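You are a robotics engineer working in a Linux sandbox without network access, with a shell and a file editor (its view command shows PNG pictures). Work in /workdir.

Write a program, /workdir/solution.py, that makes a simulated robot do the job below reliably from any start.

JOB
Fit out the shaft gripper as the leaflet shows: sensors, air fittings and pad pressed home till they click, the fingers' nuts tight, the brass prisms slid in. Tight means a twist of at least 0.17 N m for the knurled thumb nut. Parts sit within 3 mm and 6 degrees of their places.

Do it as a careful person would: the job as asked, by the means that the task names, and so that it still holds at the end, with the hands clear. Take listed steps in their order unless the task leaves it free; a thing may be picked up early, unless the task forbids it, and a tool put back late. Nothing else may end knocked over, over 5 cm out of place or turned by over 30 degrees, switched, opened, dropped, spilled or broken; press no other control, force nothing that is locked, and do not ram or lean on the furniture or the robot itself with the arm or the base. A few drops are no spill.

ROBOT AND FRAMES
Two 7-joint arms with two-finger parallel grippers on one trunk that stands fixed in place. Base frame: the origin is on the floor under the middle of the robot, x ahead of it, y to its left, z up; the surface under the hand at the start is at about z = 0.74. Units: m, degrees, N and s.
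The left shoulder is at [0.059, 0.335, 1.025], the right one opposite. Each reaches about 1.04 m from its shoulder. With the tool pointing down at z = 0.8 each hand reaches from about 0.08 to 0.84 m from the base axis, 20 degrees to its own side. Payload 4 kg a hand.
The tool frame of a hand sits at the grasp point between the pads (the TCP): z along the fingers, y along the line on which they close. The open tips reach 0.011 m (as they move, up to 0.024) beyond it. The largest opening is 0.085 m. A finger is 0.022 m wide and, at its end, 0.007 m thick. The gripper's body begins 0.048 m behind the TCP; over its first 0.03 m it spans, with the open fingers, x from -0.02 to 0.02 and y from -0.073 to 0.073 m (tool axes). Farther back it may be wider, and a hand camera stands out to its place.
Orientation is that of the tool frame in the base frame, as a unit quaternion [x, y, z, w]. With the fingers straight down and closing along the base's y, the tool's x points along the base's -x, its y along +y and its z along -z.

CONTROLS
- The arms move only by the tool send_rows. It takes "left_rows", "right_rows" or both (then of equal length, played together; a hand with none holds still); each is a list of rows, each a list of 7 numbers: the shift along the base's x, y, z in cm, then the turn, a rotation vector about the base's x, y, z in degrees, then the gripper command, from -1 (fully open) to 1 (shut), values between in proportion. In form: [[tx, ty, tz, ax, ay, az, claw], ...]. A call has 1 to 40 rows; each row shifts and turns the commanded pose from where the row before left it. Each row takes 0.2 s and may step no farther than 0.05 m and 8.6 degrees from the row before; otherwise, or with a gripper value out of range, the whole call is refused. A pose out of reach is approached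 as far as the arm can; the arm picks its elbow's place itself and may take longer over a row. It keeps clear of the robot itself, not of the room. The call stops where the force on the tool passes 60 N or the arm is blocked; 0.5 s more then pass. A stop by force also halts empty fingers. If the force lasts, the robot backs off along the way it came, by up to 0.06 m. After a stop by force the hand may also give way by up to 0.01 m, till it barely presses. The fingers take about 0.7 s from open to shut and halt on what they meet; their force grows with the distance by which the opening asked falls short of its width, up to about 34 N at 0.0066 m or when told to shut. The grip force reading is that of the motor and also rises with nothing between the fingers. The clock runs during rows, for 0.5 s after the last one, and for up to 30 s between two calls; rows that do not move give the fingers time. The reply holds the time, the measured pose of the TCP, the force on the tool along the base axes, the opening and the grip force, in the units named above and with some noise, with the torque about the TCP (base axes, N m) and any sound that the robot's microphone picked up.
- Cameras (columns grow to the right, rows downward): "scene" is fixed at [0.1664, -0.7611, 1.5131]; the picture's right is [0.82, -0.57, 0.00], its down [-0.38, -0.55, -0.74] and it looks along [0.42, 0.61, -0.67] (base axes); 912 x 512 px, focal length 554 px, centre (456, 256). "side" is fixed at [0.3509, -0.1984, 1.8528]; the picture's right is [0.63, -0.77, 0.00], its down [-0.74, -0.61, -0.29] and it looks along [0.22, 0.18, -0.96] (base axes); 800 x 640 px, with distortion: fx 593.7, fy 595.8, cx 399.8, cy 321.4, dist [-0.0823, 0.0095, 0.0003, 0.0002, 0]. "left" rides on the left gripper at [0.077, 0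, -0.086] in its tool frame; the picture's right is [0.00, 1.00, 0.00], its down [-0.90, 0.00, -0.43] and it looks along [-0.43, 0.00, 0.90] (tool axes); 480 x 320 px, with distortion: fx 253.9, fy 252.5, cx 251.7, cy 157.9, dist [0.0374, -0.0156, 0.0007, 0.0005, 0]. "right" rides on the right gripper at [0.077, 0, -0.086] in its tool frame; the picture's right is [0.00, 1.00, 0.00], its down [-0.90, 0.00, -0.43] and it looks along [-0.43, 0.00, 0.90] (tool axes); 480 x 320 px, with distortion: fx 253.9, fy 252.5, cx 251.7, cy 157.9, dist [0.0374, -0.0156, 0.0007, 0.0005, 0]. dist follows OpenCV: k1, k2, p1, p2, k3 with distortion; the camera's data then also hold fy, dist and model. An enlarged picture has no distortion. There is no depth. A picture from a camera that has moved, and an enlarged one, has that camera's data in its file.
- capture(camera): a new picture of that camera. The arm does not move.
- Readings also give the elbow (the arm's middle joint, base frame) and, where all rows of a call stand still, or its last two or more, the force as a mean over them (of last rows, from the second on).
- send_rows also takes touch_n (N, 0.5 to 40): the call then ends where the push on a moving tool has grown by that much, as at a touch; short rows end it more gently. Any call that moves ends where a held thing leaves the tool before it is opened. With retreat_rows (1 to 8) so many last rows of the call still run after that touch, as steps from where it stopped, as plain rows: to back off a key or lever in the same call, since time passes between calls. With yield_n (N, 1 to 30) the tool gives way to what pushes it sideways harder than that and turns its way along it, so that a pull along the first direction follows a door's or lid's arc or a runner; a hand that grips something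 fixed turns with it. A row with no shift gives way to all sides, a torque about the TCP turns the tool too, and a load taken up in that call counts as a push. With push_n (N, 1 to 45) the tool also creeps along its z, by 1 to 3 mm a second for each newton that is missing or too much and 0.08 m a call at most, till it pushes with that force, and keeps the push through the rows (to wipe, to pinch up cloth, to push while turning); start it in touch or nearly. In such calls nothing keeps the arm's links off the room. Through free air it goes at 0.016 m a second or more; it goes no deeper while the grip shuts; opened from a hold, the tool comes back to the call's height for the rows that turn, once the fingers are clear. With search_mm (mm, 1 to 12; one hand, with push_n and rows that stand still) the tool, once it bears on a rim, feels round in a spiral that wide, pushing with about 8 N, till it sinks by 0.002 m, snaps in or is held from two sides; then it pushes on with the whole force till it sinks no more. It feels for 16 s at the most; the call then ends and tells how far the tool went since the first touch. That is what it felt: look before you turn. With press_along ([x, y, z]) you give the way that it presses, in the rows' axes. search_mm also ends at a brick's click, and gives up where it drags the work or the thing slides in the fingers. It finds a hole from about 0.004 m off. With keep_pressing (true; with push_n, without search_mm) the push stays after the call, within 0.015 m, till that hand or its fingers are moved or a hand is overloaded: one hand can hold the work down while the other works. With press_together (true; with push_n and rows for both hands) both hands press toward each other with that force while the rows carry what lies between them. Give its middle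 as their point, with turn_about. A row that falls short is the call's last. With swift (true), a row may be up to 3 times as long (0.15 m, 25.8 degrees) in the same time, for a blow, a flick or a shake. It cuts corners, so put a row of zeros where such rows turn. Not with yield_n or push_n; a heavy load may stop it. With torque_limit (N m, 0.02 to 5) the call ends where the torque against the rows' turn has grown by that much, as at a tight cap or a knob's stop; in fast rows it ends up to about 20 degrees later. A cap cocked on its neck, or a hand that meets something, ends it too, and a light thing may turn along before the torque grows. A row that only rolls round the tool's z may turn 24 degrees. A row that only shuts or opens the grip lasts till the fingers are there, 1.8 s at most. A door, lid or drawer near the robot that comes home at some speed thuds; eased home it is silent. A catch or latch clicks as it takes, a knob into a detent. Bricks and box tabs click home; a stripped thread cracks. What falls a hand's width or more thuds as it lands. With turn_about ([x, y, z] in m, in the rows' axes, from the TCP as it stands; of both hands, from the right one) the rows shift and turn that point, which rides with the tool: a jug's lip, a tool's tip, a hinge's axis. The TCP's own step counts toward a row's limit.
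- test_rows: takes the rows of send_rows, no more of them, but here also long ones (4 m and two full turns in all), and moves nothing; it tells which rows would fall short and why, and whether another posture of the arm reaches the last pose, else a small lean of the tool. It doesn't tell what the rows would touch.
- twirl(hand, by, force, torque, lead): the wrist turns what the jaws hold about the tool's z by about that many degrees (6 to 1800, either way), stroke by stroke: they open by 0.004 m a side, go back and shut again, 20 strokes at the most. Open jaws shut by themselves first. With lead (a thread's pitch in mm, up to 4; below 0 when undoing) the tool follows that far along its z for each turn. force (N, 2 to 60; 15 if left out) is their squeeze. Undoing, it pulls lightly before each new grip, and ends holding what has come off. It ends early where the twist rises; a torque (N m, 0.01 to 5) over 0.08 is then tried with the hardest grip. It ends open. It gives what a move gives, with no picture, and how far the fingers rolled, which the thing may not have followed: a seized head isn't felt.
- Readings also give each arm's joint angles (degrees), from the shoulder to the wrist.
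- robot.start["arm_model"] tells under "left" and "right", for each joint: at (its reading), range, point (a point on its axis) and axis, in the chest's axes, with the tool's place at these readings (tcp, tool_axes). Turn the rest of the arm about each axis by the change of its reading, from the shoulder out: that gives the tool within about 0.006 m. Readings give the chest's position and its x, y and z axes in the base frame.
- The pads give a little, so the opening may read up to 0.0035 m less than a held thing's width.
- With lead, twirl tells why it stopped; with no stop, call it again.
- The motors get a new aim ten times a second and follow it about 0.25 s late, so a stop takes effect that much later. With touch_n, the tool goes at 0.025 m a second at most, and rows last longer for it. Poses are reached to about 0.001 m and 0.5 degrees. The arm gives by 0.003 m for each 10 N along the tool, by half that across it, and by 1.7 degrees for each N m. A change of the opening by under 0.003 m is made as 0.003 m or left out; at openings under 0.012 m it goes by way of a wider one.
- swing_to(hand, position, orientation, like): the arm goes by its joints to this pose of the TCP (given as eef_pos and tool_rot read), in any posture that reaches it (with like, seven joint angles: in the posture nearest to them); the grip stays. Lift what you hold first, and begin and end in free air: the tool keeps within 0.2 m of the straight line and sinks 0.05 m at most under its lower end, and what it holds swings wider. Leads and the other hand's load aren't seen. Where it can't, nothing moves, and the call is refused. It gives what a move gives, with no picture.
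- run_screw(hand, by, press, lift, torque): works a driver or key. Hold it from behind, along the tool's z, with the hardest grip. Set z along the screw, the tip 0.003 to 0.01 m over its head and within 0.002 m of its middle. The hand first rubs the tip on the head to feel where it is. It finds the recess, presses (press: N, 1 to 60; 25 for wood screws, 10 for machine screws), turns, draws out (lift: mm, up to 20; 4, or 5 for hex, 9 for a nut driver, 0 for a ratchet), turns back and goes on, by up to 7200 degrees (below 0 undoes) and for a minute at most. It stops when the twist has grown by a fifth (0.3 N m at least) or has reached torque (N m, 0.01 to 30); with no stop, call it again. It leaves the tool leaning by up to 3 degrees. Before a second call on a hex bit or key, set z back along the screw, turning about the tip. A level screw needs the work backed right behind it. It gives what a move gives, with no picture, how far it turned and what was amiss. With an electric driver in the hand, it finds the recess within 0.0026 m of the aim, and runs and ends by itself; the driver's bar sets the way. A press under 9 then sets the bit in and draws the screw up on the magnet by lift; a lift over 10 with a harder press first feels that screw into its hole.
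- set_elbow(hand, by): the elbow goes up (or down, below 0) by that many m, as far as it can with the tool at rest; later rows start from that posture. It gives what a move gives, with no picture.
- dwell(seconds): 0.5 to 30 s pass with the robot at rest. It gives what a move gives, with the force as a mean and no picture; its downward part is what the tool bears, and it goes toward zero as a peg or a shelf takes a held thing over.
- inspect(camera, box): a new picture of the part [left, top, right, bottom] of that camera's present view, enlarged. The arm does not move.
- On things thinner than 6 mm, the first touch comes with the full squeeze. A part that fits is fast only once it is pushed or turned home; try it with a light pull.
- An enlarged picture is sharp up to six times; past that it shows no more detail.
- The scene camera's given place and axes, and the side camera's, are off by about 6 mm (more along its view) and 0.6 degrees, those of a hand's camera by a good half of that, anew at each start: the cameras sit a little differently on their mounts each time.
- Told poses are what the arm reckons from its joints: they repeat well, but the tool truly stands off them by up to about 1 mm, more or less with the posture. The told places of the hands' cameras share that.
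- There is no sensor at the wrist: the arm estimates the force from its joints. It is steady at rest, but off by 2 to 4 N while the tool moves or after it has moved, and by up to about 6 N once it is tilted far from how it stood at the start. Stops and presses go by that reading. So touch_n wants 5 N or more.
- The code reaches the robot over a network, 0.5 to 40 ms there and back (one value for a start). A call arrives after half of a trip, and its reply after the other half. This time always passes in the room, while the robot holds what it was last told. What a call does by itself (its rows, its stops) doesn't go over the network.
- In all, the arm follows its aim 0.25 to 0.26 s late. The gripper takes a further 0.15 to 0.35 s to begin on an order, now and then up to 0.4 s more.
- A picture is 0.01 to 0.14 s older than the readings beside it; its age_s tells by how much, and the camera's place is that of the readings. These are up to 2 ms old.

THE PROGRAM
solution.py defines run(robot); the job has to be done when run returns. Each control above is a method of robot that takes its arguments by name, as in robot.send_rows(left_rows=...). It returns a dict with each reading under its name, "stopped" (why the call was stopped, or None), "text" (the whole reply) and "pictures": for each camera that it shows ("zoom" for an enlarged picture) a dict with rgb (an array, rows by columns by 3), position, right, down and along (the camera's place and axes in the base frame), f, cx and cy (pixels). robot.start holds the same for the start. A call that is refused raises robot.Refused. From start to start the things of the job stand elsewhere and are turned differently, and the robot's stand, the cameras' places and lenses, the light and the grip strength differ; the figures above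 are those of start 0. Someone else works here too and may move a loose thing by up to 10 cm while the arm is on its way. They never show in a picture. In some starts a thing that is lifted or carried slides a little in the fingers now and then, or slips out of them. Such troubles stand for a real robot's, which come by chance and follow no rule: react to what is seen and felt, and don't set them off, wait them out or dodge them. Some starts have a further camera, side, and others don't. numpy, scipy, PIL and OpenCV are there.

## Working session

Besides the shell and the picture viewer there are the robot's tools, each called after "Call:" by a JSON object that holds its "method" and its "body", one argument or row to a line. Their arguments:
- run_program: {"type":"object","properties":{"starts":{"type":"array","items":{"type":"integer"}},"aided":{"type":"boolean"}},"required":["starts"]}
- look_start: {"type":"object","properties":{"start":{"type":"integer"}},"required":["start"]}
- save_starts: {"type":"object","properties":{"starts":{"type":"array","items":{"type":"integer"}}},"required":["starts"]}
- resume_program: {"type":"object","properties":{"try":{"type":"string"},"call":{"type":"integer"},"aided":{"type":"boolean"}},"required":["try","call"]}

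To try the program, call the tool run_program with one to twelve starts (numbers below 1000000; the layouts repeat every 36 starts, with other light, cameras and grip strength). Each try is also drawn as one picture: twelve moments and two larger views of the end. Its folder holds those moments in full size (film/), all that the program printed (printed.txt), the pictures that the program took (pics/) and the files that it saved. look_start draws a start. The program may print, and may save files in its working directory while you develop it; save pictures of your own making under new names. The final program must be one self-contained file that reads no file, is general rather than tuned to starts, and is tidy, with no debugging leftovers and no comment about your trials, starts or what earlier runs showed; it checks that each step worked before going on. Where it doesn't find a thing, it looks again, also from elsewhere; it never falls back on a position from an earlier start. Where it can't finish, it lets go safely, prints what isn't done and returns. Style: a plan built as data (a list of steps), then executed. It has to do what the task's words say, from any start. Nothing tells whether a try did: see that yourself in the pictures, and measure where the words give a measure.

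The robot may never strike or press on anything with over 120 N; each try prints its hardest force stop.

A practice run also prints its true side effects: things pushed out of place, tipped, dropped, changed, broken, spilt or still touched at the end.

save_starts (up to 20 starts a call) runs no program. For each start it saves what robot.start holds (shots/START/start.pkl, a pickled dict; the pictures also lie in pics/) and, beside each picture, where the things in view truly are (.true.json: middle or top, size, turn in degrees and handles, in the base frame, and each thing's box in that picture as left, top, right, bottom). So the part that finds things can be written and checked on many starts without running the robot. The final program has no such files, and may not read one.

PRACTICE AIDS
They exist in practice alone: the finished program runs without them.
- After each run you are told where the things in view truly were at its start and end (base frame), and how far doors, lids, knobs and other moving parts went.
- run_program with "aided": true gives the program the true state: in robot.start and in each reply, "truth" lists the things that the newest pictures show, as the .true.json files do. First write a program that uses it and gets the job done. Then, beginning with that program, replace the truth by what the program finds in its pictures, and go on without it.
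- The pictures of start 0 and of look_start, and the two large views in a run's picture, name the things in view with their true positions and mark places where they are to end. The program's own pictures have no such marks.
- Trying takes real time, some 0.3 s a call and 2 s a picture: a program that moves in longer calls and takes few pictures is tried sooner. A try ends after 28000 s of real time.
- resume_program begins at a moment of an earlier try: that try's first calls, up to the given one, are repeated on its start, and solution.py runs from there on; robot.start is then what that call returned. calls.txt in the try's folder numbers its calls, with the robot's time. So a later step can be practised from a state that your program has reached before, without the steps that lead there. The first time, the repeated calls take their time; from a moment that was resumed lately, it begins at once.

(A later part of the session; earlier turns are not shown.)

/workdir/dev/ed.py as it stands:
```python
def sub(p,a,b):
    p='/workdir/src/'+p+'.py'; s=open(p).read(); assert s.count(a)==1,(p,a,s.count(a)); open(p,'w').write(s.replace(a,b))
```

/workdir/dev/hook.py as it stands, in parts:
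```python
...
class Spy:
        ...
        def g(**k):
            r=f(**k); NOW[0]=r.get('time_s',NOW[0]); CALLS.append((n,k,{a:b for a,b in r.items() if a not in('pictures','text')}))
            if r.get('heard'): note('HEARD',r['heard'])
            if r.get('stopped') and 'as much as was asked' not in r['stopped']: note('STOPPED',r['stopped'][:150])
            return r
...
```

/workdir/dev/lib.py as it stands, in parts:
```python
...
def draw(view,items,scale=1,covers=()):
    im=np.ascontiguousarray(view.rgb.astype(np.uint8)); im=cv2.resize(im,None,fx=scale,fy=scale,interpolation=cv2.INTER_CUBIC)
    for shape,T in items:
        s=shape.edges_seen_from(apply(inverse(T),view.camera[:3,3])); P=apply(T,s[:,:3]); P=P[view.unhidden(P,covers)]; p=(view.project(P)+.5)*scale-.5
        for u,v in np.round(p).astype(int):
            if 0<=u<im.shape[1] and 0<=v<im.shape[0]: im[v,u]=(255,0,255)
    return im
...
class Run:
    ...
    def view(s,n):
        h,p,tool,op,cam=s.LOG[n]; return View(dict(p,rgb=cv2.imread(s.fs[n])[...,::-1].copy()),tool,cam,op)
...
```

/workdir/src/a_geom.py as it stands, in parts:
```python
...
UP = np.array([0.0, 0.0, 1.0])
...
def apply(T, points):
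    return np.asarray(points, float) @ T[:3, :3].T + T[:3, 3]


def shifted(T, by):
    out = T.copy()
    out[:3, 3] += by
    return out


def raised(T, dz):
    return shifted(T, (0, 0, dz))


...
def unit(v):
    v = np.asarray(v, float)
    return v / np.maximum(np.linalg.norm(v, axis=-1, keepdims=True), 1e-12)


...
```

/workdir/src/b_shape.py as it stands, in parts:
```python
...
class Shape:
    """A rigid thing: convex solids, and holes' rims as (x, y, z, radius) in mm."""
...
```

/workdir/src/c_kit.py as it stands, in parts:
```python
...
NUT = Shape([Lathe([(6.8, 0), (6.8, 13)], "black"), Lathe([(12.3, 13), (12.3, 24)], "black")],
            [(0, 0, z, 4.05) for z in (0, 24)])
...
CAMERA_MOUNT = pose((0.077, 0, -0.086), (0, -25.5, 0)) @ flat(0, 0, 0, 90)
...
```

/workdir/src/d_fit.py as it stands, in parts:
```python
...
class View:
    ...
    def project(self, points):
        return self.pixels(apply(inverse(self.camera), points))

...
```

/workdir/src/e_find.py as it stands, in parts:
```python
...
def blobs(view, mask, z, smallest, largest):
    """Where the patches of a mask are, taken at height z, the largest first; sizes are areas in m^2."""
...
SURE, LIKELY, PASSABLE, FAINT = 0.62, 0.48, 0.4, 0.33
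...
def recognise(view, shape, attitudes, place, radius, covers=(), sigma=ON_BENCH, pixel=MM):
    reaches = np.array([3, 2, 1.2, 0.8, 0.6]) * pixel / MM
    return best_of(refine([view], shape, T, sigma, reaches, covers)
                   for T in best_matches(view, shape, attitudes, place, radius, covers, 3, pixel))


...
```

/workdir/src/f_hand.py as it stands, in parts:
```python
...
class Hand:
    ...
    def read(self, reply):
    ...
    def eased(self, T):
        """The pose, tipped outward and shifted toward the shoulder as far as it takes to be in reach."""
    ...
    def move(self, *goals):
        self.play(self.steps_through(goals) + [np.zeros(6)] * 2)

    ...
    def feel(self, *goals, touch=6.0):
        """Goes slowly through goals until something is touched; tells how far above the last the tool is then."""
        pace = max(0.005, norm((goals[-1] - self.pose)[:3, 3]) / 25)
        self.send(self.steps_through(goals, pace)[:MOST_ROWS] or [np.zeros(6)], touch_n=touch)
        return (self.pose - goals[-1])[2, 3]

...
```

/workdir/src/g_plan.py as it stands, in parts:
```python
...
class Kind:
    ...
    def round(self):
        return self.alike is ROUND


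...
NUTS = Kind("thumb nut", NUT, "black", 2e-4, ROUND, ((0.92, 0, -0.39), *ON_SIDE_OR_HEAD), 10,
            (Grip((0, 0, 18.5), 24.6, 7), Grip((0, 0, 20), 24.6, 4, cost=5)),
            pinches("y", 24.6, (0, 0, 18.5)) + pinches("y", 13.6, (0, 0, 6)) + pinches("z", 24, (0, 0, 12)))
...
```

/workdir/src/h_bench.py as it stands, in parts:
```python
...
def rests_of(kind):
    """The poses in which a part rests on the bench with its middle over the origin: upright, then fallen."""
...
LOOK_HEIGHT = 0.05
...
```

Call:
{"method": "run_program", "body": {
  "starts": [53,61],
  "aided": true
}}

```text
start 53: the program ran to its end; ended at 285 s after 198 calls; force stops 0; side effects: none; picture: runs/024_start53/film.png
truly, at the start (base frame, m): gripper finger middle [0.672, 0.329, 0.776], turned -56.0 degrees; prism insert middle [0.854, -0.372, 0.758], turned -157.0 degrees; gripper finger middle [0.395, 0.33, 0.776], turned 98.0 degrees; prism insert middle [0.316, -0.159, 0.758], turned 128.0 degrees; gripper finger middle [0.657, 0.207, 0.776], turned 81.0 degrees; prism insert middle [0.602, -0.171, 0.758], turned 72.0 degrees; gripper finger middle [0.808, 0.297, 0.776], turned -156.0 degrees; prism insert middle [0.497, -0.157, 0.758], turned 172.0 degrees; knurled thumb nut middle [0.5, 0.246, 0.752], turned 34.0 degrees; knurled thumb nut middle [0.751, 0.174, 0.752], turned -7.0 degrees; knurled thumb nut middle [0.534, 0.369, 0.752], turned 150.0 degrees; knurled thumb nut middle [0.583, 0.312, 0.752], turned -122.0 degrees; proximity sensor middle [0.674, -0.203, 0.775], turned -56.0 degrees; throttle valve middle [0.475, 0.005, 0.758], turned -32.0 degrees; air silencer middle [0.462, -0.051, 0.76], turned 57.0 degrees; proximity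 sensor middle [0.705, -0.25, 0.775], turned -56.0 degrees
truly, at the end (base frame, m): gripper finger middle [0.595, 0.091, 0.836], turned -90.0 degrees; prism insert middle [0.854, -0.372, 0.758], turned -157.0 degrees; gripper finger middle [0.395, 0.33, 0.776], turned 98.0 degrees; prism insert middle [0.316, -0.159, 0.758], turned 128.0 degrees; gripper finger middle [0.657, 0.207, 0.776], turned 81.0 degrees; prism insert middle [0.602, -0.171, 0.758], turned 72.0 degrees; gripper finger middle [0.808, 0.297, 0.776], turned -156.0 degrees; prism insert middle [0.497, -0.157, 0.758], turned 172.0 degrees; knurled thumb nut middle [0.5, 0.246, 0.752], turned 34.0 degrees; knurled thumb nut middle [0.751, 0.174, 0.752], turned -7.0 degrees; knurled thumb nut middle [0.534, 0.369, 0.752], turned 150.0 degrees; knurled thumb nut middle [0.595, 0.113, 0.826], turned -96.0 degrees; proximity sensor middle [0.674, -0.203, 0.775], turned -56.0 degrees; throttle valve middle [0.475, 0.005, 0.758], turned -32.0 degrees; air silencer middle [0.462, -0.051, 0.76], turned 57.0 degrees; proximity sensor middle [0.705, -0.25, 0.775], turned -56.0 degrees

start 61: the program ran to its end; ended at 277 s after 202 calls; force stops 0; side effects: none; picture: runs/024_start61/film.png
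truly, at the start (base frame, m): gripper finger middle [0.663, 0.34, 0.776], turned -137.0 degrees; prism insert middle [0.539, 0.168, 0.758], turned -56.0 degrees; gripper finger middle [0.449, 0.19, 0.776], turned -167.0 degrees; prism insert middle [0.607, -0.327, 0.758], turned -174.0 degrees; gripper finger middle [0.764, 0.226, 0.776], turned -5.0 degrees; prism insert middle [0.616, -0.258, 0.758], turned -74.0 degrees; gripper finger middle [0.618, 0.249, 0.776], turned -137.0 degrees; prism insert middle [0.458, -0.136, 0.758], turned 169.0 degrees; knurled thumb nut middle [0.584, 0.39, 0.752], turned -154.0 degrees; knurled thumb nut middle [0.52, 0.109, 0.752], turned -85.0 degrees; knurled thumb nut middle [0.783, -0.006, 0.752], turned 162.0 degrees; knurled thumb nut middle [0.526, 0.275, 0.752], turned 57.0 degrees; proximity sensor middle [0.802, -0.113, 0.775], turned -102.0 degrees; throttle valve middle [0.727, -0.308, 0.758], turned 93.0 degrees; air silencer middle [0.617, -0.451, 0.76], turned -115.0 degrees; proximity sensor middle [0.791, -0.168, 0.775], turned -102.0 degrees
truly, at the end (base frame, m): gripper finger middle [0.663, 0.34, 0.776], turned -137.0 degrees; prism insert middle [0.539, 0.168, 0.758], turned -56.0 degrees; gripper finger middle [0.449, 0.19, 0.776], turned -167.0 degrees; prism insert middle [0.607, -0.327, 0.758], turned -174.0 degrees; gripper finger middle [0.764, 0.226, 0.776], turned -5.0 degrees; prism insert middle [0.616, -0.258, 0.758], turned -74.0 degrees; gripper finger middle [0.645, 0.091, 0.836], turned -90.0 degrees; prism insert middle [0.458, -0.136, 0.758], turned 169.0 degrees; knurled thumb nut middle [0.645, 0.113, 0.826], turned -153.0 degrees; knurled thumb nut middle [0.52, 0.109, 0.752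], turned -85.0 degrees; knurled thumb nut middle [0.783, -0.006, 0.752], turned 162.0 degrees; knurled thumb nut middle [0.526, 0.275, 0.752], turned 57.0 degrees; proximity sensor middle [0.802, -0.113, 0.775], turned -102.0 degrees; throttle valve middle [0.727, -0.308, 0.758], turned 93.0 degrees; air silencer middle [0.617, -0.451, 0.76], turned -115.0 degrees; proximity sensor middle [0.791, -0.168, 0.775], turned -102.0 degrees
```

```bash
cd /workdir; tail -n 22 runs/024_start53/printed.txt | cut -c1-300;  grep EXP runs/024_start61/printed.txt
```

```text
[121 157s p74] body 73 0.71 [-0.4  1.2  0.1]
[121 157s p74] stroke right 7 0
[198 285s p90] EXP 178/6 87/6 -3/5 -93/5 176/5 86/5 -4/4 -95/4 175/4 85/4 -5/3 -96/3 174/3 84/3 -6/2 -96/2
Traceback (most recent call last):
  File "solution.py", line 2124, in run
    ok=W.persist(W.advance,PLAN[i]); dump(W)
  File "solution.py", line 1677, in persist
    if work(*arguments):
       ~~~~^^^^^^^^^^^^
  File "solution.py", line 1694, in advance
    self.tighten(step)
    ~~~~~~~~~~~~^^^^^^
  File "solution.py", line 1986, in tighten
    twist = self.turn_nut(hand, stroke, height)
  File "solution.py", line 2102, in turn_nut
    for _ in range(2): fine('open',0); fine('free',1); hand.play([np.r_[0,0,-lead,0,0,0]]); height-=lead
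                       ~~~~^^^^^^^^^^
  File "solution.py", line 2089, in fine
    g=CALLS[-1][2][hand.name+'_gripper_force']
      ~~~~~~~~~~~~^^^^^^^^^^^^^^^^^^^^^^^^^^^^
KeyError: 'right_gripper_force'
                                                                                                                                                                                                                                                                                                            
[202 277s p94] EXP 116/6 27/6 -63/5 -153/5 117/5 27/5 -64/4 -153/4 117/4 27/4 -63/3 -153/3 117/3 27/3 -63/2 -153/2
```

```bash
cd /workdir; sed -i "s/g=CALLS\[-1\]\[2\]\[hand.name+'_gripper_force'\]/g=CALLS[-1][2].get(hand.name+'_gripper_force')/" dev/t10.py; python build.py t10
```

```text
2127 lines
```

Call:
{"method": "run_program", "body": {
  "starts": [53,61],
  "aided": true
}}

```text
start 53: the program ran to its end; ended at 1005 s after 730 calls; force stops 0; side effects: none; picture: runs/025_start53/film.png
truly, at the start (base frame, m): gripper finger middle [0.672, 0.329, 0.776], turned -56.0 degrees; prism insert middle [0.854, -0.372, 0.758], turned -157.0 degrees; gripper finger middle [0.395, 0.33, 0.776], turned 98.0 degrees; prism insert middle [0.316, -0.159, 0.758], turned 128.0 degrees; gripper finger middle [0.657, 0.207, 0.776], turned 81.0 degrees; prism insert middle [0.602, -0.171, 0.758], turned 72.0 degrees; gripper finger middle [0.808, 0.297, 0.776], turned -156.0 degrees; prism insert middle [0.497, -0.157, 0.758], turned 172.0 degrees; knurled thumb nut middle [0.5, 0.246, 0.752], turned 34.0 degrees; knurled thumb nut middle [0.751, 0.174, 0.752], turned -7.0 degrees; knurled thumb nut middle [0.534, 0.369, 0.752], turned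 150.0 degrees; knurled thumb nut middle [0.583, 0.312, 0.752], turned -122.0 degrees; proximity sensor middle [0.674, -0.203, 0.775], turned -56.0 degrees; throttle valve middle [0.475, 0.005, 0.758], turned -32.0 degrees; air silencer middle [0.462, -0.051, 0.76], turned 57.0 degrees; proximity sensor middle [0.705, -0.25, 0.775], turned -56.0 degrees
truly, at the end (base frame, m): gripper finger middle [0.595, 0.091, 0.836], turned -90.0 degrees; prism insert middle [0.854, -0.372, 0.758], turned -157.0 degrees; gripper finger middle [0.395, 0.33, 0.776], turned 98.0 degrees; prism insert middle [0.316, -0.159, 0.758], turned 128.0 degrees; gripper finger middle [0.657, 0.207, 0.776], turned 81.0 degrees; prism insert middle [0.602, -0.171, 0.758], turned 72.0 degrees; gripper finger middle [0.808, 0.297, 0.776], turned -156.0 degrees; prism insert middle [0.497, -0.157, 0.758], turned 172.0 degrees; knurled thumb nut middle [0.5, 0.246, 0.752], turned 34.0 degrees; knurled thumb nut middle [0.751, 0.174, 0.752], turned -7.0 degrees; knurled thumb nut middle [0.534, 0.369, 0.752], turned 150.0 degrees; knurled thumb nut middle [0.595, 0.113, 0.824], turned 106.0 degrees; proximity sensor middle [0.674, -0.203, 0.775], turned -56.0 degrees; throttle valve middle [0.475, 0.005, 0.758], turned -32.0 degrees; air silencer middle [0.462, -0.051, 0.76], turned 57.0 degrees; proximity sensor middle [0.705, -0.25, 0.775], turned -56.0 degrees

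start 61: the program ran to its end; ended at 1009 s after 739 calls; force stops 0; side effects: none; picture: runs/025_start61/film.png
truly, at the start (base frame, m): gripper finger middle [0.663, 0.34, 0.776], turned -137.0 degrees; prism insert middle [0.539, 0.168, 0.758], turned -56.0 degrees; gripper finger middle [0.449, 0.19, 0.776], turned -167.0 degrees; prism insert middle [0.607, -0.327, 0.758], turned -174.0 degrees; gripper finger middle [0.764, 0.226, 0.776], turned -5.0 degrees; prism insert middle [0.616, -0.258, 0.758], turned -74.0 degrees; gripper finger middle [0.618, 0.249, 0.776], turned -137.0 degrees; prism insert middle [0.458, -0.136, 0.758], turned 169.0 degrees; knurled thumb nut middle [0.584, 0.39, 0.752], turned -154.0 degrees; knurled thumb nut middle [0.52, 0.109, 0.752], turned -85.0 degrees; knurled thumb nut middle [0.783, -0.006, 0.752], turned 162.0 degrees; knurled thumb nut middle [0.526, 0.275, 0.752], turned 57.0 degrees; proximity sensor middle [0.802, -0.113, 0.775], turned -102.0 degrees; throttle valve middle [0.727, -0.308, 0.758], turned 93.0 degrees; air silencer middle [0.617, -0.451, 0.76], turned -115.0 degrees; proximity sensor middle [0.791, -0.168, 0.775], turned -102.0 degrees
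truly, at the end (base frame, m): gripper finger middle [0.663, 0.34, 0.776], turned -137.0 degrees; prism insert middle [0.539, 0.168, 0.758], turned -56.0 degrees; gripper finger middle [0.449, 0.19, 0.776], turned -167.0 degrees; prism insert middle [0.607, -0.327, 0.758], turned -174.0 degrees; gripper finger middle [0.764, 0.226, 0.776], turned -5.0 degrees; prism insert middle [0.616, -0.258, 0.758], turned -74.0 degrees; gripper finger middle [0.645, 0.091, 0.836], turned -90.0 degrees; prism insert middle [0.458, -0.136, 0.758], turned 169.0 degrees; knurled thumb nut middle [0.645, 0.113, 0.824], turned 74.0 degrees; knurled thumb nut middle [0.52, 0.109, 0.752], turned -85.0 degrees; knurled thumb nut middle [0.783, -0.006, 0.752], turned 162.0 degrees; knurled thumb nut middle [0.526, 0.275, 0.752], turned 57.0 degrees; proximity sensor middle [0.802, -0.113, 0.775], turned -102.0 degrees; throttle valve middle [0.727, -0.308, 0.758], turned 93.0 degrees; air silencer middle [0.617, -0.451, 0.76], turned -115.0 degrees; proximity sensor middle [0.791, -0.168, 0.775], turned -102.0 degrees
```

```bash
cd /workdir; grep -h "EXP\|Error" runs/025*/printed.txt | cut -d' ' -f5- | cut -c1-250
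```

```text
147/6 57/6 -34/5 -124/5 146/5 56/5 -35/4 -125/4 145/4 55/4 -36/3 -126/3 144/3 54/3 -37/2 -127/2
open None [-0.055  0.009] [0.056 0.063] (-127.0, 0.826)
free 27.8 [-0.042  0.051] [0.045 0.053] (144.0, 0.826)
open 0.1 [-0.029  0.053] [0.037 0.07 ] (144.0, 0.826)
free 27.8 [-0.022  0.054] [0.045 0.057] (54.0, 0.826)
open fast 0.1 [-0.032  0.003] [0.067 0.073] (54.0, 0.826)
open fast None [-0.012  0.008] [0.032 0.061] (54.0, 0.826)
seat 27.4 [-0.028 -0.01 ] [0.045 0.064] (-37.0, 0.824) [ 44.  37.  29.  22.  15.   7.   0.  -8. -15. -23. -30. -37.]
seat 27.3 [-0.069  0.066] [0.039 0.042] (-127.0, 0.824) [ -45.  -52.  -59.  -67.  -74.  -82.  -89.  -97. -105. -112. -119. -127.]
seat 27.6 [-0.009  0.046] [0.06  0.048] (143.0, 0.824) [-135. -142. -149. -157. -164. -172. -179.  173.  166.  158.  151.  143.]
seat 27.7 [0.135 0.225] [0.074 0.075] (122.0, 0.824) [136. 131. 127. 125. 125. 125. 124. 124. 124. 123. 123. 122.]
tight 27.6 [0.113 0.228] [0.066 0.091] (118.0, 0.824)
open None [-0.07   0.036] [0.065 0.058] (118.0, 0.824)
tight 27.3 [0.105 0.22 ] [0.055 0.081] (114.0, 0.824)
open None [-0.097  0.037] [0.066 0.077] (114.0, 0.824)
tight 27.6 [0.095 0.255] [0.075 0.093] (112.0, 0.824)
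open None [-0.131  0.031] [0.061 0.064] (112.0, 0.824)
tight fast 28.0 [0.07  0.175] [0.055 0.048] (111.0, 0.824)
tight fast 27.7 [0.058 0.124] [0.052 0.067] (111.0, 0.824)
tight crawl 27.5 [0.11  0.614] [0.075 0.209] (107.0, 0.824)
open crawl None [-0.117  1.052] [0.05 0.19] (107.0, 0.824)
twirl 0.2 the twist at the wrist rose to the torque asked for 35.0 2 (107.0, 0.824)
twirl 0.25 the twist at the wrist rose to the torque asked for 35.0 2 (107.0, 0.824)
twirl 0.3 None 60.0 1 (107.0, 0.824)
twirl 0.35 None 60.0 1 (106.0, 0.824)
twirl 0.4 None 60.0 1 (106.0, 0.824)
117/6 27/6 -63/5 -153/5 117/5 27/5 -63/4 -153/4 117/4 27/4 -64/3 -154/3 116/3 26/3 -64/2 -154/2
open None [-0.048 -0.103] [0.057 0.079] (-154.0, 0.826)
free 30.2 [-0.093 -0.08 ] [0.064 0.053] (116.0, 0.826)
open 0.1 [-0.088 -0.078] [0.071 0.061] (116.0, 0.826)
free 29.5 [-0.053 -0.065] [0.04  0.066] (27.0, 0.826)
open fast 0.1 [-0.052 -0.147] [0.039 0.076] (27.0, 0.826)
open fast None [-0.104 -0.12 ] [0.039 0.042] (27.0, 0.826)
seat 30.1 [-0.147 -0.097] [0.054 0.08 ] (-63.0, 0.824) [ 19.  12.   4.  -3. -11. -18. -26. -33. -41. -48. -55. -63.]
seat 29.9 [-0.126 -0.07 ] [0.041 0.083] (-153.0, 0.824) [ -71.  -78.  -86.  -93. -101. -108. -115. -123. -131. -138. -145. -153.]
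seat 29.7 [-0.114 -0.018] [0.032 0.057] (118.0, 0.824) [-160. -167. -175.  177.  170.  163.  155.  148.  141.  133.  126.  118.]
seat 29.5 [0.034 0.086] [0.058 0.092] (92.0, 0.824) [111. 107. 102.  98.  95.  95.  94.  93.  93.  93.  92.  92.]
tight 29.7 [0.105 0.091] [0.057 0.086] (86.0, 0.824)
open None [-0.051 -0.086] [0.044 0.075] (86.0, 0.824)
tight 29.6 [0.112 0.099] [0.065 0.078] (83.0, 0.824)
open None [-0.054 -0.107] [0.038 0.064] (83.0, 0.824)
tight 29.9 [0.185 0.116] [0.063 0.077] (80.0, 0.824)
open None [-0.027 -0.087] [0.043 0.08 ] (80.0, 0.824)
tight fast 28.9 [0.136 0.064] [0.068 0.104] (80.0, 0.824)
tight fast 29.6 [0.08  0.056] [0.077 0.098] (79.0, 0.824)
tight crawl 29.7 [0.175 0.464] [0.077 0.186] (75.0, 0.824)
open crawl None [-0.067  0.921] [0.053 0.218] (75.0, 0.824)
twirl 0.2 the twist at the wrist rose to the torque asked for 2.0 2 (75.0, 0.824)
twirl 0.25 the twist at the wrist rose to the torque asked for 1.0 2 (75.0, 0.824)
twirl 0.3 the twist at the wrist rose to the torque asked for 23.0 2 (75.0, 0.824)
twirl 0.35 None 60.0 2 (75.0, 0.824)
twirl 0.4 None 60.0 2 (74.0, 0.824)
```

```bash
cd /workdir; python - <<'E'
import pickle,glob,numpy as np
np.set_printoptions(suppress=True,precision=3,linewidth=200)
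d='runs/025_start53'
C=pickle.load(open(d+'/log.pkl','rb'))[4]
p=None
for i,(n,k,r) in enumerate(C[121:200]):
    if n!='send_rows': continue
    rows=np.array(k['right_rows'])
    if p is None: p=np.array(r['right_eef_pos']); q=p.copy(); p0=p.copy(); continue
    p=p+rows[:,:3].sum(0)/100; q=q+np.round(rows[:,:3],2).sum(0)/100
    if len(rows)>1 and rows[0,6]<.9: print(len(rows),(p-p0)*1000,(q-p0)*1000,(np.array(r['right_eef_pos'])-p0)*1000,rows[0,:3])
E
sed -n 125,128p runs/025_start53/calls.txt | cut -c1-400
```

```text
12 [ 0.    0.   -0.25] [ 0.   0.  -0.2] [ 0.6 -0.4 -0.1] [0.    0.    0.062]
12 [ 0.   0.  -0.5] [ 0.   0.  -0.4] [ 0.9 -0.1 -0.1] [0.    0.    0.062]
12 [ 0.    0.   -0.75] [ 0.   0.  -0.6] [ 0.5 -0.7 -0.8] [0.    0.    0.062]
12 [ 0.  0. -1.] [ 0.   0.  -0.8] [ 0.6 -0.3 -1.5] [0.    0.    0.062]
12 [ 0.    0.   -1.25] [ 0.  0. -1.] [ 1.2 -0.6 -1.1] [0.    0.    0.062]
12 [ 0.   0.  -1.5] [ 0.   0.  -1.2] [ 0.5  0.  -0.7] [0.    0.    0.062]
12 [ 0.    0.   -1.75] [ 0.   0.  -1.4] [-0.6 -0.2 -2.2] [0.    0.    0.062]
12 [ 0.  0. -2.] [ 0.   0.  -1.6] [ 0.3 -0.2 -1.7] [0.    0.    0.062]
12 [ 0.    0.   -2.25] [ 0.   0.  -1.8] [ 0.4 -0.4 -1.7] [0.    0.    0.062]
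12 [ 0.   0.  -2.5] [ 0.  0. -2.] [ 1.  -0.5 -1.9] [0.    0.    0.062]
12 [ 0.    0.   -2.75] [ 0.   0.  -2.2] [ 1.1 -0.5 -1.9] [0.    0.    0.062]
12 [ 0.  0. -3.] [ 0.   0.  -2.4] [ 0.5  0.  -2.4] [0.    0.    0.062]
12 [ 0.    0.   -3.25] [ 0.   0.  -2.6] [ 0.9 -0.2 -2.2] [0.    0.    0.062]
12 [ 0.   0.  -3.5] [ 0.   0.  -2.8] [ 0.5  0.1 -3.2] [0.    0.    0.062]
12 [ 0.    0.   -3.75] [ 0.  0. -3.] [ 0.9  0.2 -3.2] [0.    0.    0.062]
3 [ 0.    0.   -3.75] [ 0.  0. -3.] [ 0.7  0.  -3. ] [0. 0. 0.]
3 [ 0.    0.   -3.75] [ 0.  0. -3.] [ 0.5  0.1 -3. ] [0. 0. 0.]
3 [ 0.    0.   -3.75] [ 0.  0. -3.] [ 0.7 -0.1 -3.1] [0. 0. 0.]
3 [ 0.    0.   -3.75] [ 0.  0. -3.] [-0.2  0.2 -2.9] [0. 0. 0.]
125 173.0 s send_rows
126 173.0 s inspect
127 174.2 s send_rows
128 177.1 s send_rows
```

```bash
cd /workdir/dev; python - <<'E'
from ed import sub
sub('f_hand','''        """Plays steps of (shift in m, turn in degrees) with the present grip; tells why they ended early, if they did."""
        rows = [[float(v) for v in (*(np.array(s[:3]) * 100), *s[3:], self.claw)] for s in steps]
''','''        """Plays steps with the present grip; tells why they ended early, if they did.

        Rows count to two decimals, so the way is rounded as a whole, not step by step.
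        """
        way = np.round(np.cumsum(steps, axis=0) * (100, 100, 100, 1, 1, 1), 2)
        rows = [[*row, self.claw] for row in np.diff(way, axis=0, prepend=0).tolist()]
''')
E
grep -n "FOUND" ../runs/022*/printed.txt; grep -n "truly, at the start" -r ../runs/022_start53/*.txt | head -2; sed -n 1,75p ../runs/022_start53/printed.txt | cut -c1-110 | grep -v better
```

```text
../runs/022_start52/printed.txt:59:[77 80s p54] FOUND [4, 4, 1, 2, 2, 4, 2]
../runs/022_start53/printed.txt:55:[82 93s p59] FOUND [4, 4, 1, 2, 2, 3, 2]
../runs/022_start54/printed.txt:64:[89 95s p66] FOUND [4, 4, 1, 2, 2, 3, 2]
../runs/022_start55/printed.txt:51:[75 81s p52] FOUND [4, 4, 1, 2, 2, 4, 2]
../runs/022_start56/printed.txt:70:[89 82s p66] FOUND [4, 4, 1, 2, 2, 4, 2]
../runs/022_start57/printed.txt:57:[85 80s p62] FOUND [4, 4, 1, 2, 2, 3, 2]
../runs/022_start58/printed.txt:54:[76 81s p53] FOUND [4, 4, 1, 2, 2, 4, 2]
../runs/022_start59/printed.txt:63:[83 80s p60] FOUND [4, 4, 1, 2, 2, 4, 2]
../runs/022_start60/printed.txt:49:[70 77s p47] FOUND [4, 4, 1, 2, 2, 4, 2]
../runs/022_start61/printed.txt:71:[88 95s p65] FOUND [4, 4, 1, 2, 2, 4, 2]
[5 18s p1] spot 0 0.73 0.93
[14 32s p5] CAL left [-1.77  0.42  0.88 -0.38  0.21 -0.29  5.84  1.89 -1.47  0.06  0.1   0.24] [0.8, 0.8, 0.73
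[18 40s p7]    6 [0.394 0.33  0.776] 0 0.83
[19 40s p8]    7 [0.655 0.207 0.776] 0 0.79
[20 40s p9]    8 [0.671 0.329 0.776] 0 0.8
[21 40s p10]    9 [0.393 0.33  0.776] 0 0.16
[22 40s p11]    10 [0.748 0.271 0.776] 0 0.28
[23 40s p12]    11 [ 0.816 -0.034  0.776] 0 0.58
[24 40s p13]    12 [0.671 0.328 0.776] 0 0.36
[25 40s p14]    13 [0.9   0.195 0.758] 0 0.04
[26 40s p15]    14 [ 0.495 -0.156  0.757] 0 0.79
[27 40s p16]    15 [ 0.719 -0.047  0.762] 0 0.77
[28 40s p17]    16 [ 0.413 -0.077  0.758] 0 0.79
[29 40s p18]    17 [0.474 0.006 0.758] 0 0.77
[30 40s p19]    18 [ 0.46 -0.05  0.76] 0 0.85
[31 40s p20]    19 [ 0.735 -0.049  0.761] 0 0.06
[32 40s p21]    20 [0.749 0.173 0.752] 0 0.75
[33 40s p22]    21 [0.582 0.313 0.752] 0 0.72
[34 40s p23]    22 [0.534 0.37  0.752] 0 0.71
[35 40s p24]    23 [0.849 0.306 0.752] 0 0.1
[36 40s p25]    24 [0.499 0.247 0.752] 0 0.6
[39 50s p27]    26 [0.806 0.296 0.776] 0 0.71
[40 50s p28]    27 [0.499 0.239 0.776] 0 0.13
[41 50s p29]    28 [ 0.721 -0.048  0.761] 0 0.8
[44 54s p31]    30 [0.596 0.63  0.776] 0 0.12
[45 54s p32]    31 [0.619 0.592 0.752] 0 0.04
[55 70s p37] CAL right [-3.03  2.88 -0.79 -0.26  0.11 -0.45  1.84 -0.52  1.48  0.02 -0.03  0.12] [0.77, 0.77, 
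[59 78s p39]    38 [ 0.69  -0.226  0.752] 0 0.79
[60 78s p40] HOLE 39 0.87 0.77 [-0.1 -0.3  0. ]
[61 78s p41] HOLE 40 0.86 0.78 [-0.1 -0.5  0.1]
[62 78s p42]    41 [ 0.822 -0.186  0.776] 0 0.38
[63 78s p43]    42 [ 0.602 -0.171  0.758] 0 0.88
[64 78s p44]    43 [ 0.316 -0.159  0.758] 0 0.66
[65 78s p45]    44 [ 0.68  -0.5    0.758] 0 0.24
[66 78s p46]    45 [ 0.684 -0.495  0.76 ] 0 0.15
[67 78s p47]    46 [ 0.399 -0.292  0.76 ] 0 0.87
[70 85s p49]    48 [ 0.86  -0.496  0.776] 0 0.29
[71 85s p50]    49 [ 0.677 -0.497  0.758] 0 0.24
[72 85s p51]    50 [ 0.854 -0.372  0.758] 0 0.78
[73 85s p52]    51 [ 0.683 -0.495  0.76 ] 0 0.15
[74 85s p53]    52 [ 0.677 -0.484  0.752] 0 0.05
[79 93s p56]    55 [ 0.867 -0.511  0.776] 0 0.44
[80 93s p57]    56 [ 0.682 -0.497  0.758] 0 0.28
[81 93s p58]    57 [ 0.687 -0.495  0.761] 0 0.16
[82 93s p59]    58 [ 0.539 -0.492  0.76 ] 0 0.09
[82 93s p59] FOUND [4, 4, 1, 2, 2, 3, 2]
[82 93s p59] STEP press a pad onto the middle pin
[82 93s p59] take right cost 8 lean 5 5 y (0, 0, 15) 0.0 [ 0.721 -0.048  0.761] seat
[84 112s p60] pre 59 0.8 [ 1.9 -0.6  0.6  0.   0.  -0.1]
[88 117s p61] watch 60 0.76 [-0.3  0.   0.2] 0.76 0.0235
[90 119s p62] watch 61 0.85 [-0.1 -0.1 -0.2] 0.85 0.0235
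[91 119s p63] body 62 0.81 [-0.2  0.2  0. ]
[93 122s p64] watch 63 0.88 [0.1 0.  0. ] 0.88 0.0235
[94 122s p65] body 64 0.7 [ 0.5 -0.3 -0.1]
[95 123s p65] miss [ 0.  -0.2 15.6 -0.3  0.  -0.1] [ 0.2  0.2 -0.6]
[106 132s p65] HEARD snap
[106 132s p65] press [ -0.3  -0.5 -11.2] [-2.1 -0.2 17.8]
[107 133s p65] at [-0.4 -0.1 -0.4  0.2 -0.1  0. ] [0.2 1.5 1.3]
[110 136s p66] check 65 0.86 [-0.1  0.3 -0.1 -0.1  0.2  0. ]
[110 136s p66] STEP press a sensor into the left socket
[110 136s p66] take right cost 3 lean 5 5 y (0, 0, 39) 0.0 [ 0.705 -0.249  0.775] seat
[112 140s p67] pre 66 0.85 [ 0.5 -0.4  0.   0.   0.   0. ]
[116 145s p68] watch 67 0.8 [0.4 0.1 0.3] 0.87 0.0121
[118 149s p69] watch 68 0.73 [0.2 0.  0.1] 0.76 0.0121
[119 149s p70] body 69 0.77 [-0.2  0.2 -0.1]
[121 151s p71] watch 70 0.72 [-0.2 -0.1  0.1] 0.74 0.0121
```

```bash
cd /workdir/dev; cat > t_sc.py <<'E'
import re,glob,sys,numpy as np,collections
S=collections.defaultdict(list)
for d in sorted(sum((glob.glob(f'/workdir/runs/{r}*') for r in sys.argv[1:]),[])):
    L=open(d+'/printed.txt').read().split('STEP')[0]
    for n,p,t,s in re.findall(r'\]    (\d+) \[(.*?)\] (\d+) ([\d.]+)',L):
        p=np.array(p.split(),float); s=float(s)
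        if .42<s<.68: S[round(p[2]*500)/500].append((s,d[-11:],n,*p[:2].tolist()))
for z in sorted(S):
    print(z); 
    for x in sorted(S[z]): print('   ',*x)
E
python t_sc.py 022 025
```

```text
0.752
    0.45 022_start57 48 0.904 -0.134
    0.59 022_start57 20 0.744 0.189
    0.59 025_start53 23 0.498 0.247
    0.6 022_start53 24 0.499 0.247
    0.61 022_start57 26 0.769 0.434
    0.62 022_start54 30 0.74 0.525
    0.62 022_start56 24 0.753 0.47
    0.65 022_start57 15 0.373 0.227
    0.66 022_start52 19 0.715 -0.171
    0.66 022_start58 30 0.702 -0.415
0.758
    0.66 022_start53 43 0.316 -0.159
    0.66 025_start53 43 0.316 -0.159
0.776
    0.43 022_start57 56 0.842 -0.467
    0.43 022_start60 10 0.85 0.16
    0.44 022_start53 55 0.867 -0.511
    0.44 022_start56 60 0.841 -0.466
    0.44 025_start61 23 0.88 0.182
    0.45 022_start57 24 0.662 0.656
    0.46 025_start61 22 0.88 0.159
    0.47 025_start53 12 0.67 0.328
    0.48 025_start61 40 0.876 0.051
    0.49 022_start58 21 0.821 0.045
    0.49 022_start61 22 0.88 0.153
    0.49 022_start61 39 0.878 0.047
    0.49 022_start61 61 0.891 -0.523
    0.53 022_start56 38 0.859 0.046
    0.53 022_start58 12 0.563 0.453
    0.53 022_start59 50 0.629 -0.033
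    0.53 025_start61 64 0.892 -0.522
    0.58 022_start53 11 0.816 -0.034
    0.6 022_start55 49 0.979 -0.578
    0.65 022_start60 45 0.98 -0.576
    0.67 022_start57 22 0.51 0.539
```

```bash
cd /workdir/dev; cat mont.py; rm -f ../v/a.png; cat > t_n2.py <<'E'
from lib import *
ims=[]
N0=Shape(NUT.solids,[(0,0,24,4.05)])
for r,n,p in (('022_start53',24,(.499,.247)),('022_start57',20,(.744,.189)),('022_start57',26,(.769,.434)),('022_start54',30,(.74,.525)),('022_start56',24,(.753,.47)),('022_start57',15,(.373,.227))):
    v=Run(r).view(n)
    f=recognise(v,NUT,rests_of(NUTS)[:1],np.r_[p,.752],NUT.radius); g=recognise(v,N0,rests_of(NUTS)[:1],np.r_[p,.752],NUT.radius)
    print(r,n,f.support,f.colour,g.support)
    u,w=v.project(apply(f.pose,NUT.middle)).astype(int); h=70
    for it in ([],[(NUT,f.pose)]): ims.append(cv2.resize(draw(v,it,2)[max(0,2*(w-h)):2*(w+h),max(0,2*(u-h)):2*(u+h)],(280,280)))
cv2.imwrite('../v/a.png',np.vstack([np.hstack(ims[i:i+4]) for i in (0,4,8)])[...,::-1])
E
python t_n2.py
```

```text
import cv2, numpy as np
def mont(ims, cols, path, scale=1.0, labels=None, rgb=True):
    out=[]
    H,W=ims[0].shape[:2]; W=int(W*scale); H=int(H*scale)
    for i,im in enumerate(ims):
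        if im.ndim==2: im=np.dstack([im]*3)
        im=cv2.resize(np.ascontiguousarray(im[...,::-1] if rgb else im),(W,H),interpolation=cv2.INTER_AREA if W<im.shape[1] else cv2.INTER_CUBIC)
        cv2.putText(im,str(labels[i] if labels is not None else i),(4,16),0,0.5,(0,255,255),1,cv2.LINE_AA); out.append(im)
    while len(out)%cols: out.append(np.zeros_like(out[0]))
    cv2.imwrite(path,np.vstack([np.hstack(out[i:i+cols]) for i in range(0,len(out),cols)]))
022_start53 24 0.6024766398895766 0.9269223809242249 0.6024766398895766
022_start57 20 0.5898620307864487 0.9039827585220337 0.5898620307864487
022_start57 26 0.6103503670149816 0.8514458537101746 0.6103503670149816
022_start54 30 0.6151230569962415 0.9337755441665649 0.6151230569962415
022_start56 24 0.6204044404100146 0.9122151732444763 0.6204044404100146
022_start57 15 0.6522581594747366 0.9304203391075134 0.6522581594747366
```

View /workdir/v/a.png

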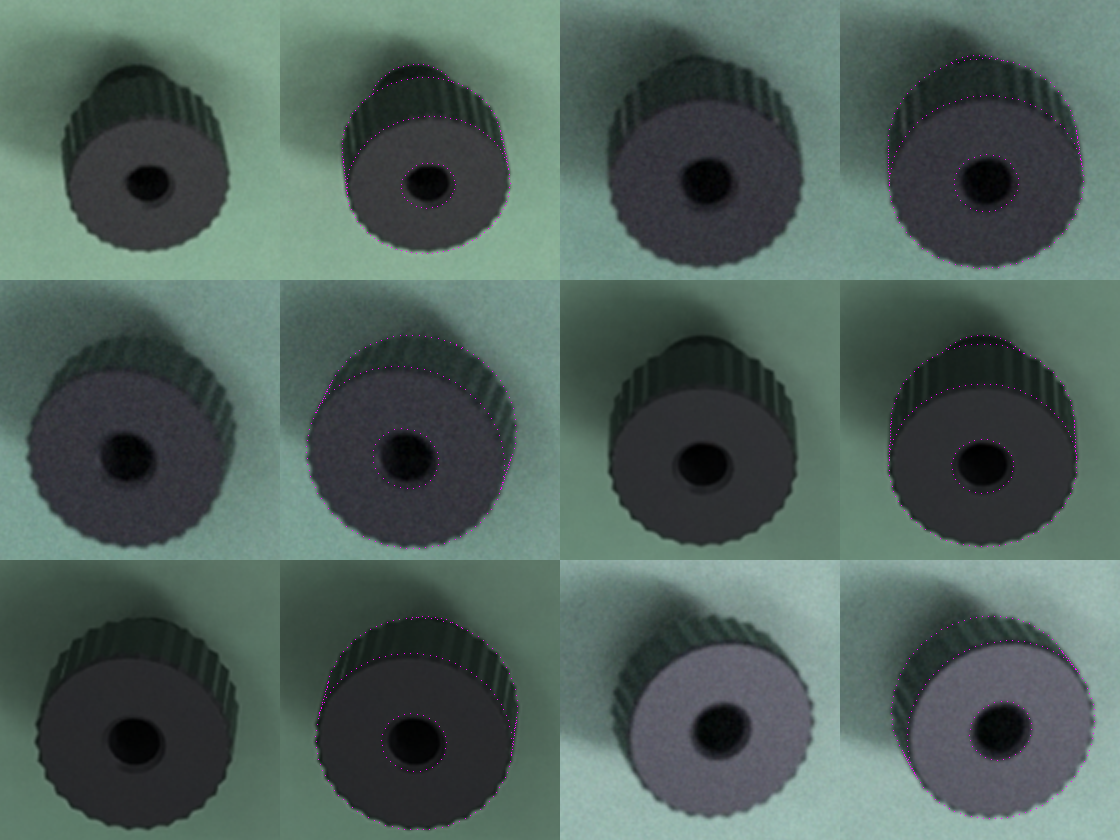

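```bash
cd /workdir/dev; python t_sc.py 019 020 021 018 017 | awk '$1<0.58 || NF==1' | sed -n '/^0.752/,/^0.75[4-9]\|^0.7[6-9]/p'; grep -h "\]    [0-9]* \[" ../runs/0{19,20,21,22}*/printed.txt | awk '{print $(NF-2), $(NF-1), $NF}' | grep -E "^0.7(49|5|51|52)\] " | awk '$3>0.4 && $3<0.64' | sort -k3 | uniq -c | paste -sd' ' | fold -w 200; grep -n "" ../runs/022_start55/printed.txt | awk -F'[[ ]' '$2>=1025 && $2<=1100' | cut -c1-200
```

```text
0.752
    0.52 019_start24 39 0.642 -0.147
0.758
      1 0.749] 90 0.41       1 0.751] 67 0.41       1 0.752] 0 0.45       1 0.752] 90 0.48       1 0.752] 0 0.52       1 0.749] 90 0.54       1 0.752] 90 0.55       1 0.752] 180 0.58       2 0.752] 0 
0.59       1 0.752] 180 0.59       2 0.752] 0 0.6       1 0.749] 90 0.61       2 0.752] 0 0.61       4 0.752] 0 0.62       1 0.751] 67 0.63       5 0.752] 0 0.63       1 0.752] 180 0.63       1 0.752]
 90 0.63
270:[1028 1817s p177] press [  0.8  -0.6 -35. ] [ 0.2 -0.3 12.1]
271:[1029 1818s p177] at [ 0.1 -0.2 -0.4  0.2 -0.2  0. ] [-0.3  2.3 -2. ]
272:[1032 1821s p178] check 177 0.87 [ 0.8  0.  -1.3  0.1 -0.1 -0.3]
273:[1032 1821s p178] STEP slide a prism into the back right finger
274:[1032 1821s p178] take right cost 27 lean 0 0 y (10.5, 0, 28) 0.0 [ 0.491 -0.415  0.758] seat
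275:[1034 1826s p179] pre 178 0.83 [ 0.4  0.5  0.9  0.   0.  -0.2]
276:[1038 1831s p180] watch 179 0.75 [-0.1  0.   0. ] 0.77 0.0301
277:[1039 1833s p180] HEARD thud
278:[1039 1833s p180] STOPPED stopped in row 7 (right hand): the held thing left the tool; the commanded pose is now the measured one
279:[1039 1833s p180] TROUBLE the prism slipped out of the jaws
281:[1039 1833s p180] STEP slide a prism into the back right finger
282:[1043 1837s p182]    181 [ 0.44  -0.495  0.754] 90 0.81
283:[1043 1837s p182] SEARCH prism True pics 180 182 [-0.192 -0.465  0.014] 90 0.81
284:[1043 1837s p182] take left cost 101 lean 48 50 x (0, -4, 32) 7 [ 0.44  -0.495  0.754] [ 0.446 -0.102  0.74 ]
285:[1046 1850s p183] pre 182 0.58 [ 0.3  0.2 -0.3  0.   0.   0.2]
286:[1050 1857s p183] TROUBLE the prism is not between the jaws
288:[1051 1858s p183] STEP slide a prism into the back right finger
289:[1056 1868s p185]    184 [ 0.436 -0.505  0.754] 90 0.72
290:[1056 1868s p185] SEARCH prism True pics 183 185 [-0.196 -0.475  0.014] 90 0.72
291:[1056 1868s p185] take left cost 101 lean 48 50 x (0, -4, 32) -7 [ 0.436 -0.505  0.754] [ 0.446 -0.102  0.74 ]
292:[1058 1878s p186] pre 185 0.69 [ 1.1  1.7  1.1  0.   0.  -0.2]
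293:[1060 1882s p186] TROUBLE the jaws met something on the way down
295:[1061 1883s p186] STEP slide a prism into the back right finger
296:[1061 1883s p186] take right cost 101 lean 48 50 x (0, 0, 32) 7 [ 0.437 -0.503  0.755] [ 0.446 -0.102  0.74 ]
297:[1065 1904s p187] pre 186 0.64 [-1.3 -4.1 -0.8  0.   0.   4.2]
298:[1067 1908s p187] TROUBLE the jaws met something on the way down
300:[1068 1909s p187] STEP slide a prism into the back right finger
301:[1068 1909s p187] take right cost 107 lean 48 50 x (0, -4, 32) -7 [ 0.437 -0.508  0.754] [ 0.446 -0.102  0.74 ]
302:[1069 1912s p187] TROUBLE the right arm stopped: right hand out of reach, approached as far as the arm can: row 6 (row 6: joint 7 at its end (1 is at the shoulder); short by 0.003 m and 6.0 degree
304:[1070 1916s p187] STEP slide a prism into the back right finger
305:[1070 1916s p187] take right cost 109 lean 48 50 x (0, 4, 32) -7 [ 0.437 -0.508  0.754] [ 0.446 -0.102  0.74 ]
306:[1072 1923s p188] pre 187 0.74 [ 4.6 -1.9  0.2  0.   0.   6.3]
307:[1076 1928s p189] watch 188 0.84 [ 0.  -0.3 -0.3] 0.86 0.025
308:[1077 1934s p189] STOPPED stopped in row 5 (right hand): the held thing left the tool; the commanded pose is now the measured one
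309:[1077 1934s p189] TROUBLE the prism slipped out of the jaws
311:[1078 1936s p189] STEP slide a prism into the back right finger
312:[1082 1942s p191]    190 [ 0.43  -0.532  0.754] 90 0.71
313:[1082 1942s p191] SEARCH prism True pics 189 191 [-0.202 -0.502  0.014] 90 0.71
314:[1082 1942s p191] take right cost 107 lean 48 50 x (0, -4, 32) -7 [ 0.43  -0.532  0.754] [ 0.446 -0.102  0.74 ]
315:[1084 1948s p192] pre 191 0.72 [ 0.6  1.   0.7  0.   0.  -0.1]
316:[1088 1953s p193] watch 192 0.79 [ 0.2  0.  -0.1] 0.8 0.025
317:[1091 1963s p194] watch 193 0.83 [ 0.   0.  -0.1] 0.85 0.025
318:[1093 1966s p194] down [-0.6  0.6  0.7 -0.2  0.1 -0.4]
319:[1095 1969s p194] STEP slide a prism into the back right finger
320:[1095 1969s p194] take right cost 27 lean 0 0 y (10.5, 0, 28) 0.0 [ 0.446 -0.102  0.758] seat
321:[1097 1973s p195] pre 194 0.8 [ 0.   1.   0.3  0.   0.  -1.2]
```

```bash
cd /workdir/dev; cat sh.py; rm -f ../v/a.png; python sh.py 022_start55 181 182 184 185 186 187; grep -n "39 \[" ../runs/019_start24/printed.txt
```

```text
import sys,glob,cv2,numpy as np,os
# sh.py run n n n ... : montage of the program's n-th pictures
ns=[]
for a in sys.argv[1:]:
    if '_' in a: fs=sorted(glob.glob(f'/workdir/runs/{a}/pics/*_zoom.png'),key=lambda f:int(os.path.basename(f).split('_')[0]))
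    else: ns.append((a,fs[int(a)]))
pass; cols=3 if len(ns)!=4 and len(ns)>2 else min(2,len(ns)); cols=4 if len(ns)>9 else cols; w=1200//cols if cols>1 else 800; h=w*2//3
ims=[]
for n,f in ns:
    im=cv2.resize(cv2.imread(f),(w,h),interpolation=cv2.INTER_AREA); cv2.putText(im,str(n),(4,18),0,.6,(255,0,255),2); ims.append(im)
while len(ims)%cols: ims.append(ims[0]*0)
cv2.imwrite('/workdir/v/a.png',np.vstack([np.hstack(ims[i:i+cols]) for i in range(0,len(ims),cols)]))
41:[61 67s p40]    39 [ 0.642 -0.147  0.752] 0 0.52
```

View /workdir/v/a.png

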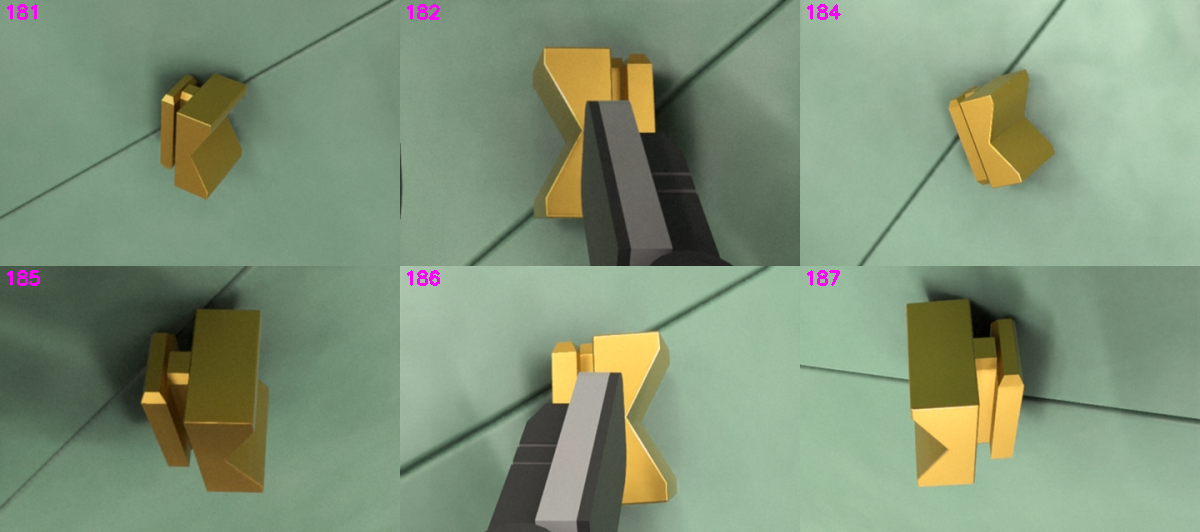

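```bash
cd /workdir/dev; python - <<'E'
from ed import sub
sub('f_hand','''def lean_and_yaw(T):''','''def backed(T, distance):
    """A tool pose, raised on a way that keeps what is between the jaws midway between them."""
    return shifted(T, distance * unit(UP - T[2, 1] * T[:3, 1]))


def lean_and_yaw(T):''')
sub('j_job','hand.move(*(hand.eased(raised(hand.pose, height)) for height in (0.02, 0.05)))','hand.move(*(hand.eased(backed(hand.pose, height)) for height in (0.02, 0.05)))')
sub('j_job','hand.eased(raised(move.start @ grasp.tool, LOOK_HEIGHT))','hand.eased(backed(move.start @ grasp.tool, LOOK_HEIGHT))')
sub('j_job','hand.move(hand.eased(raised(tool, LOOK_HEIGHT - 0.01)))','hand.move(hand.eased(backed(tool, LOOK_HEIGHT - 0.01)))')
sub('j_job','hand.feel(hand.eased(raised(tool, 0.02)), tool)','hand.feel(hand.eased(backed(tool, 0.02)), tool)')
sub('j_job','hand.move(*(hand.eased(raised(hand.pose, height)) for height in (0.015, 0.035)))','hand.move(*(hand.eased(backed(hand.pose, height)) for height in (0.015, 0.035)))')
sub('h_bench','(raised(tool, LOOK_HEIGHT) @ CAMERA_MOUNT)','(backed(tool, LOOK_HEIGHT) @ CAMERA_MOUNT)')
sub('i_look','''        for place in blobs(view, mask, np.mean(''','''        sure = SURE - 0.07 * (shape is NUT)     # a knurled outline never fits as well as a smooth one
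        for place in blobs(view, mask, np.mean(''')
sub('i_look','if found.score > SURE and found.in_sight > 0.6 and (shape','if found.score > sure and found.in_sight > 0.6 and (shape')
sub('j_job','''print(f"The nut {step.place} took a twist of {twist:.2f} N m.")''','''print(f"Screwed a nut {step.place} with a twist of {twist:.2f} N m.")''')
E
cd ..; python build.py full
```

```text
2108 lines
```

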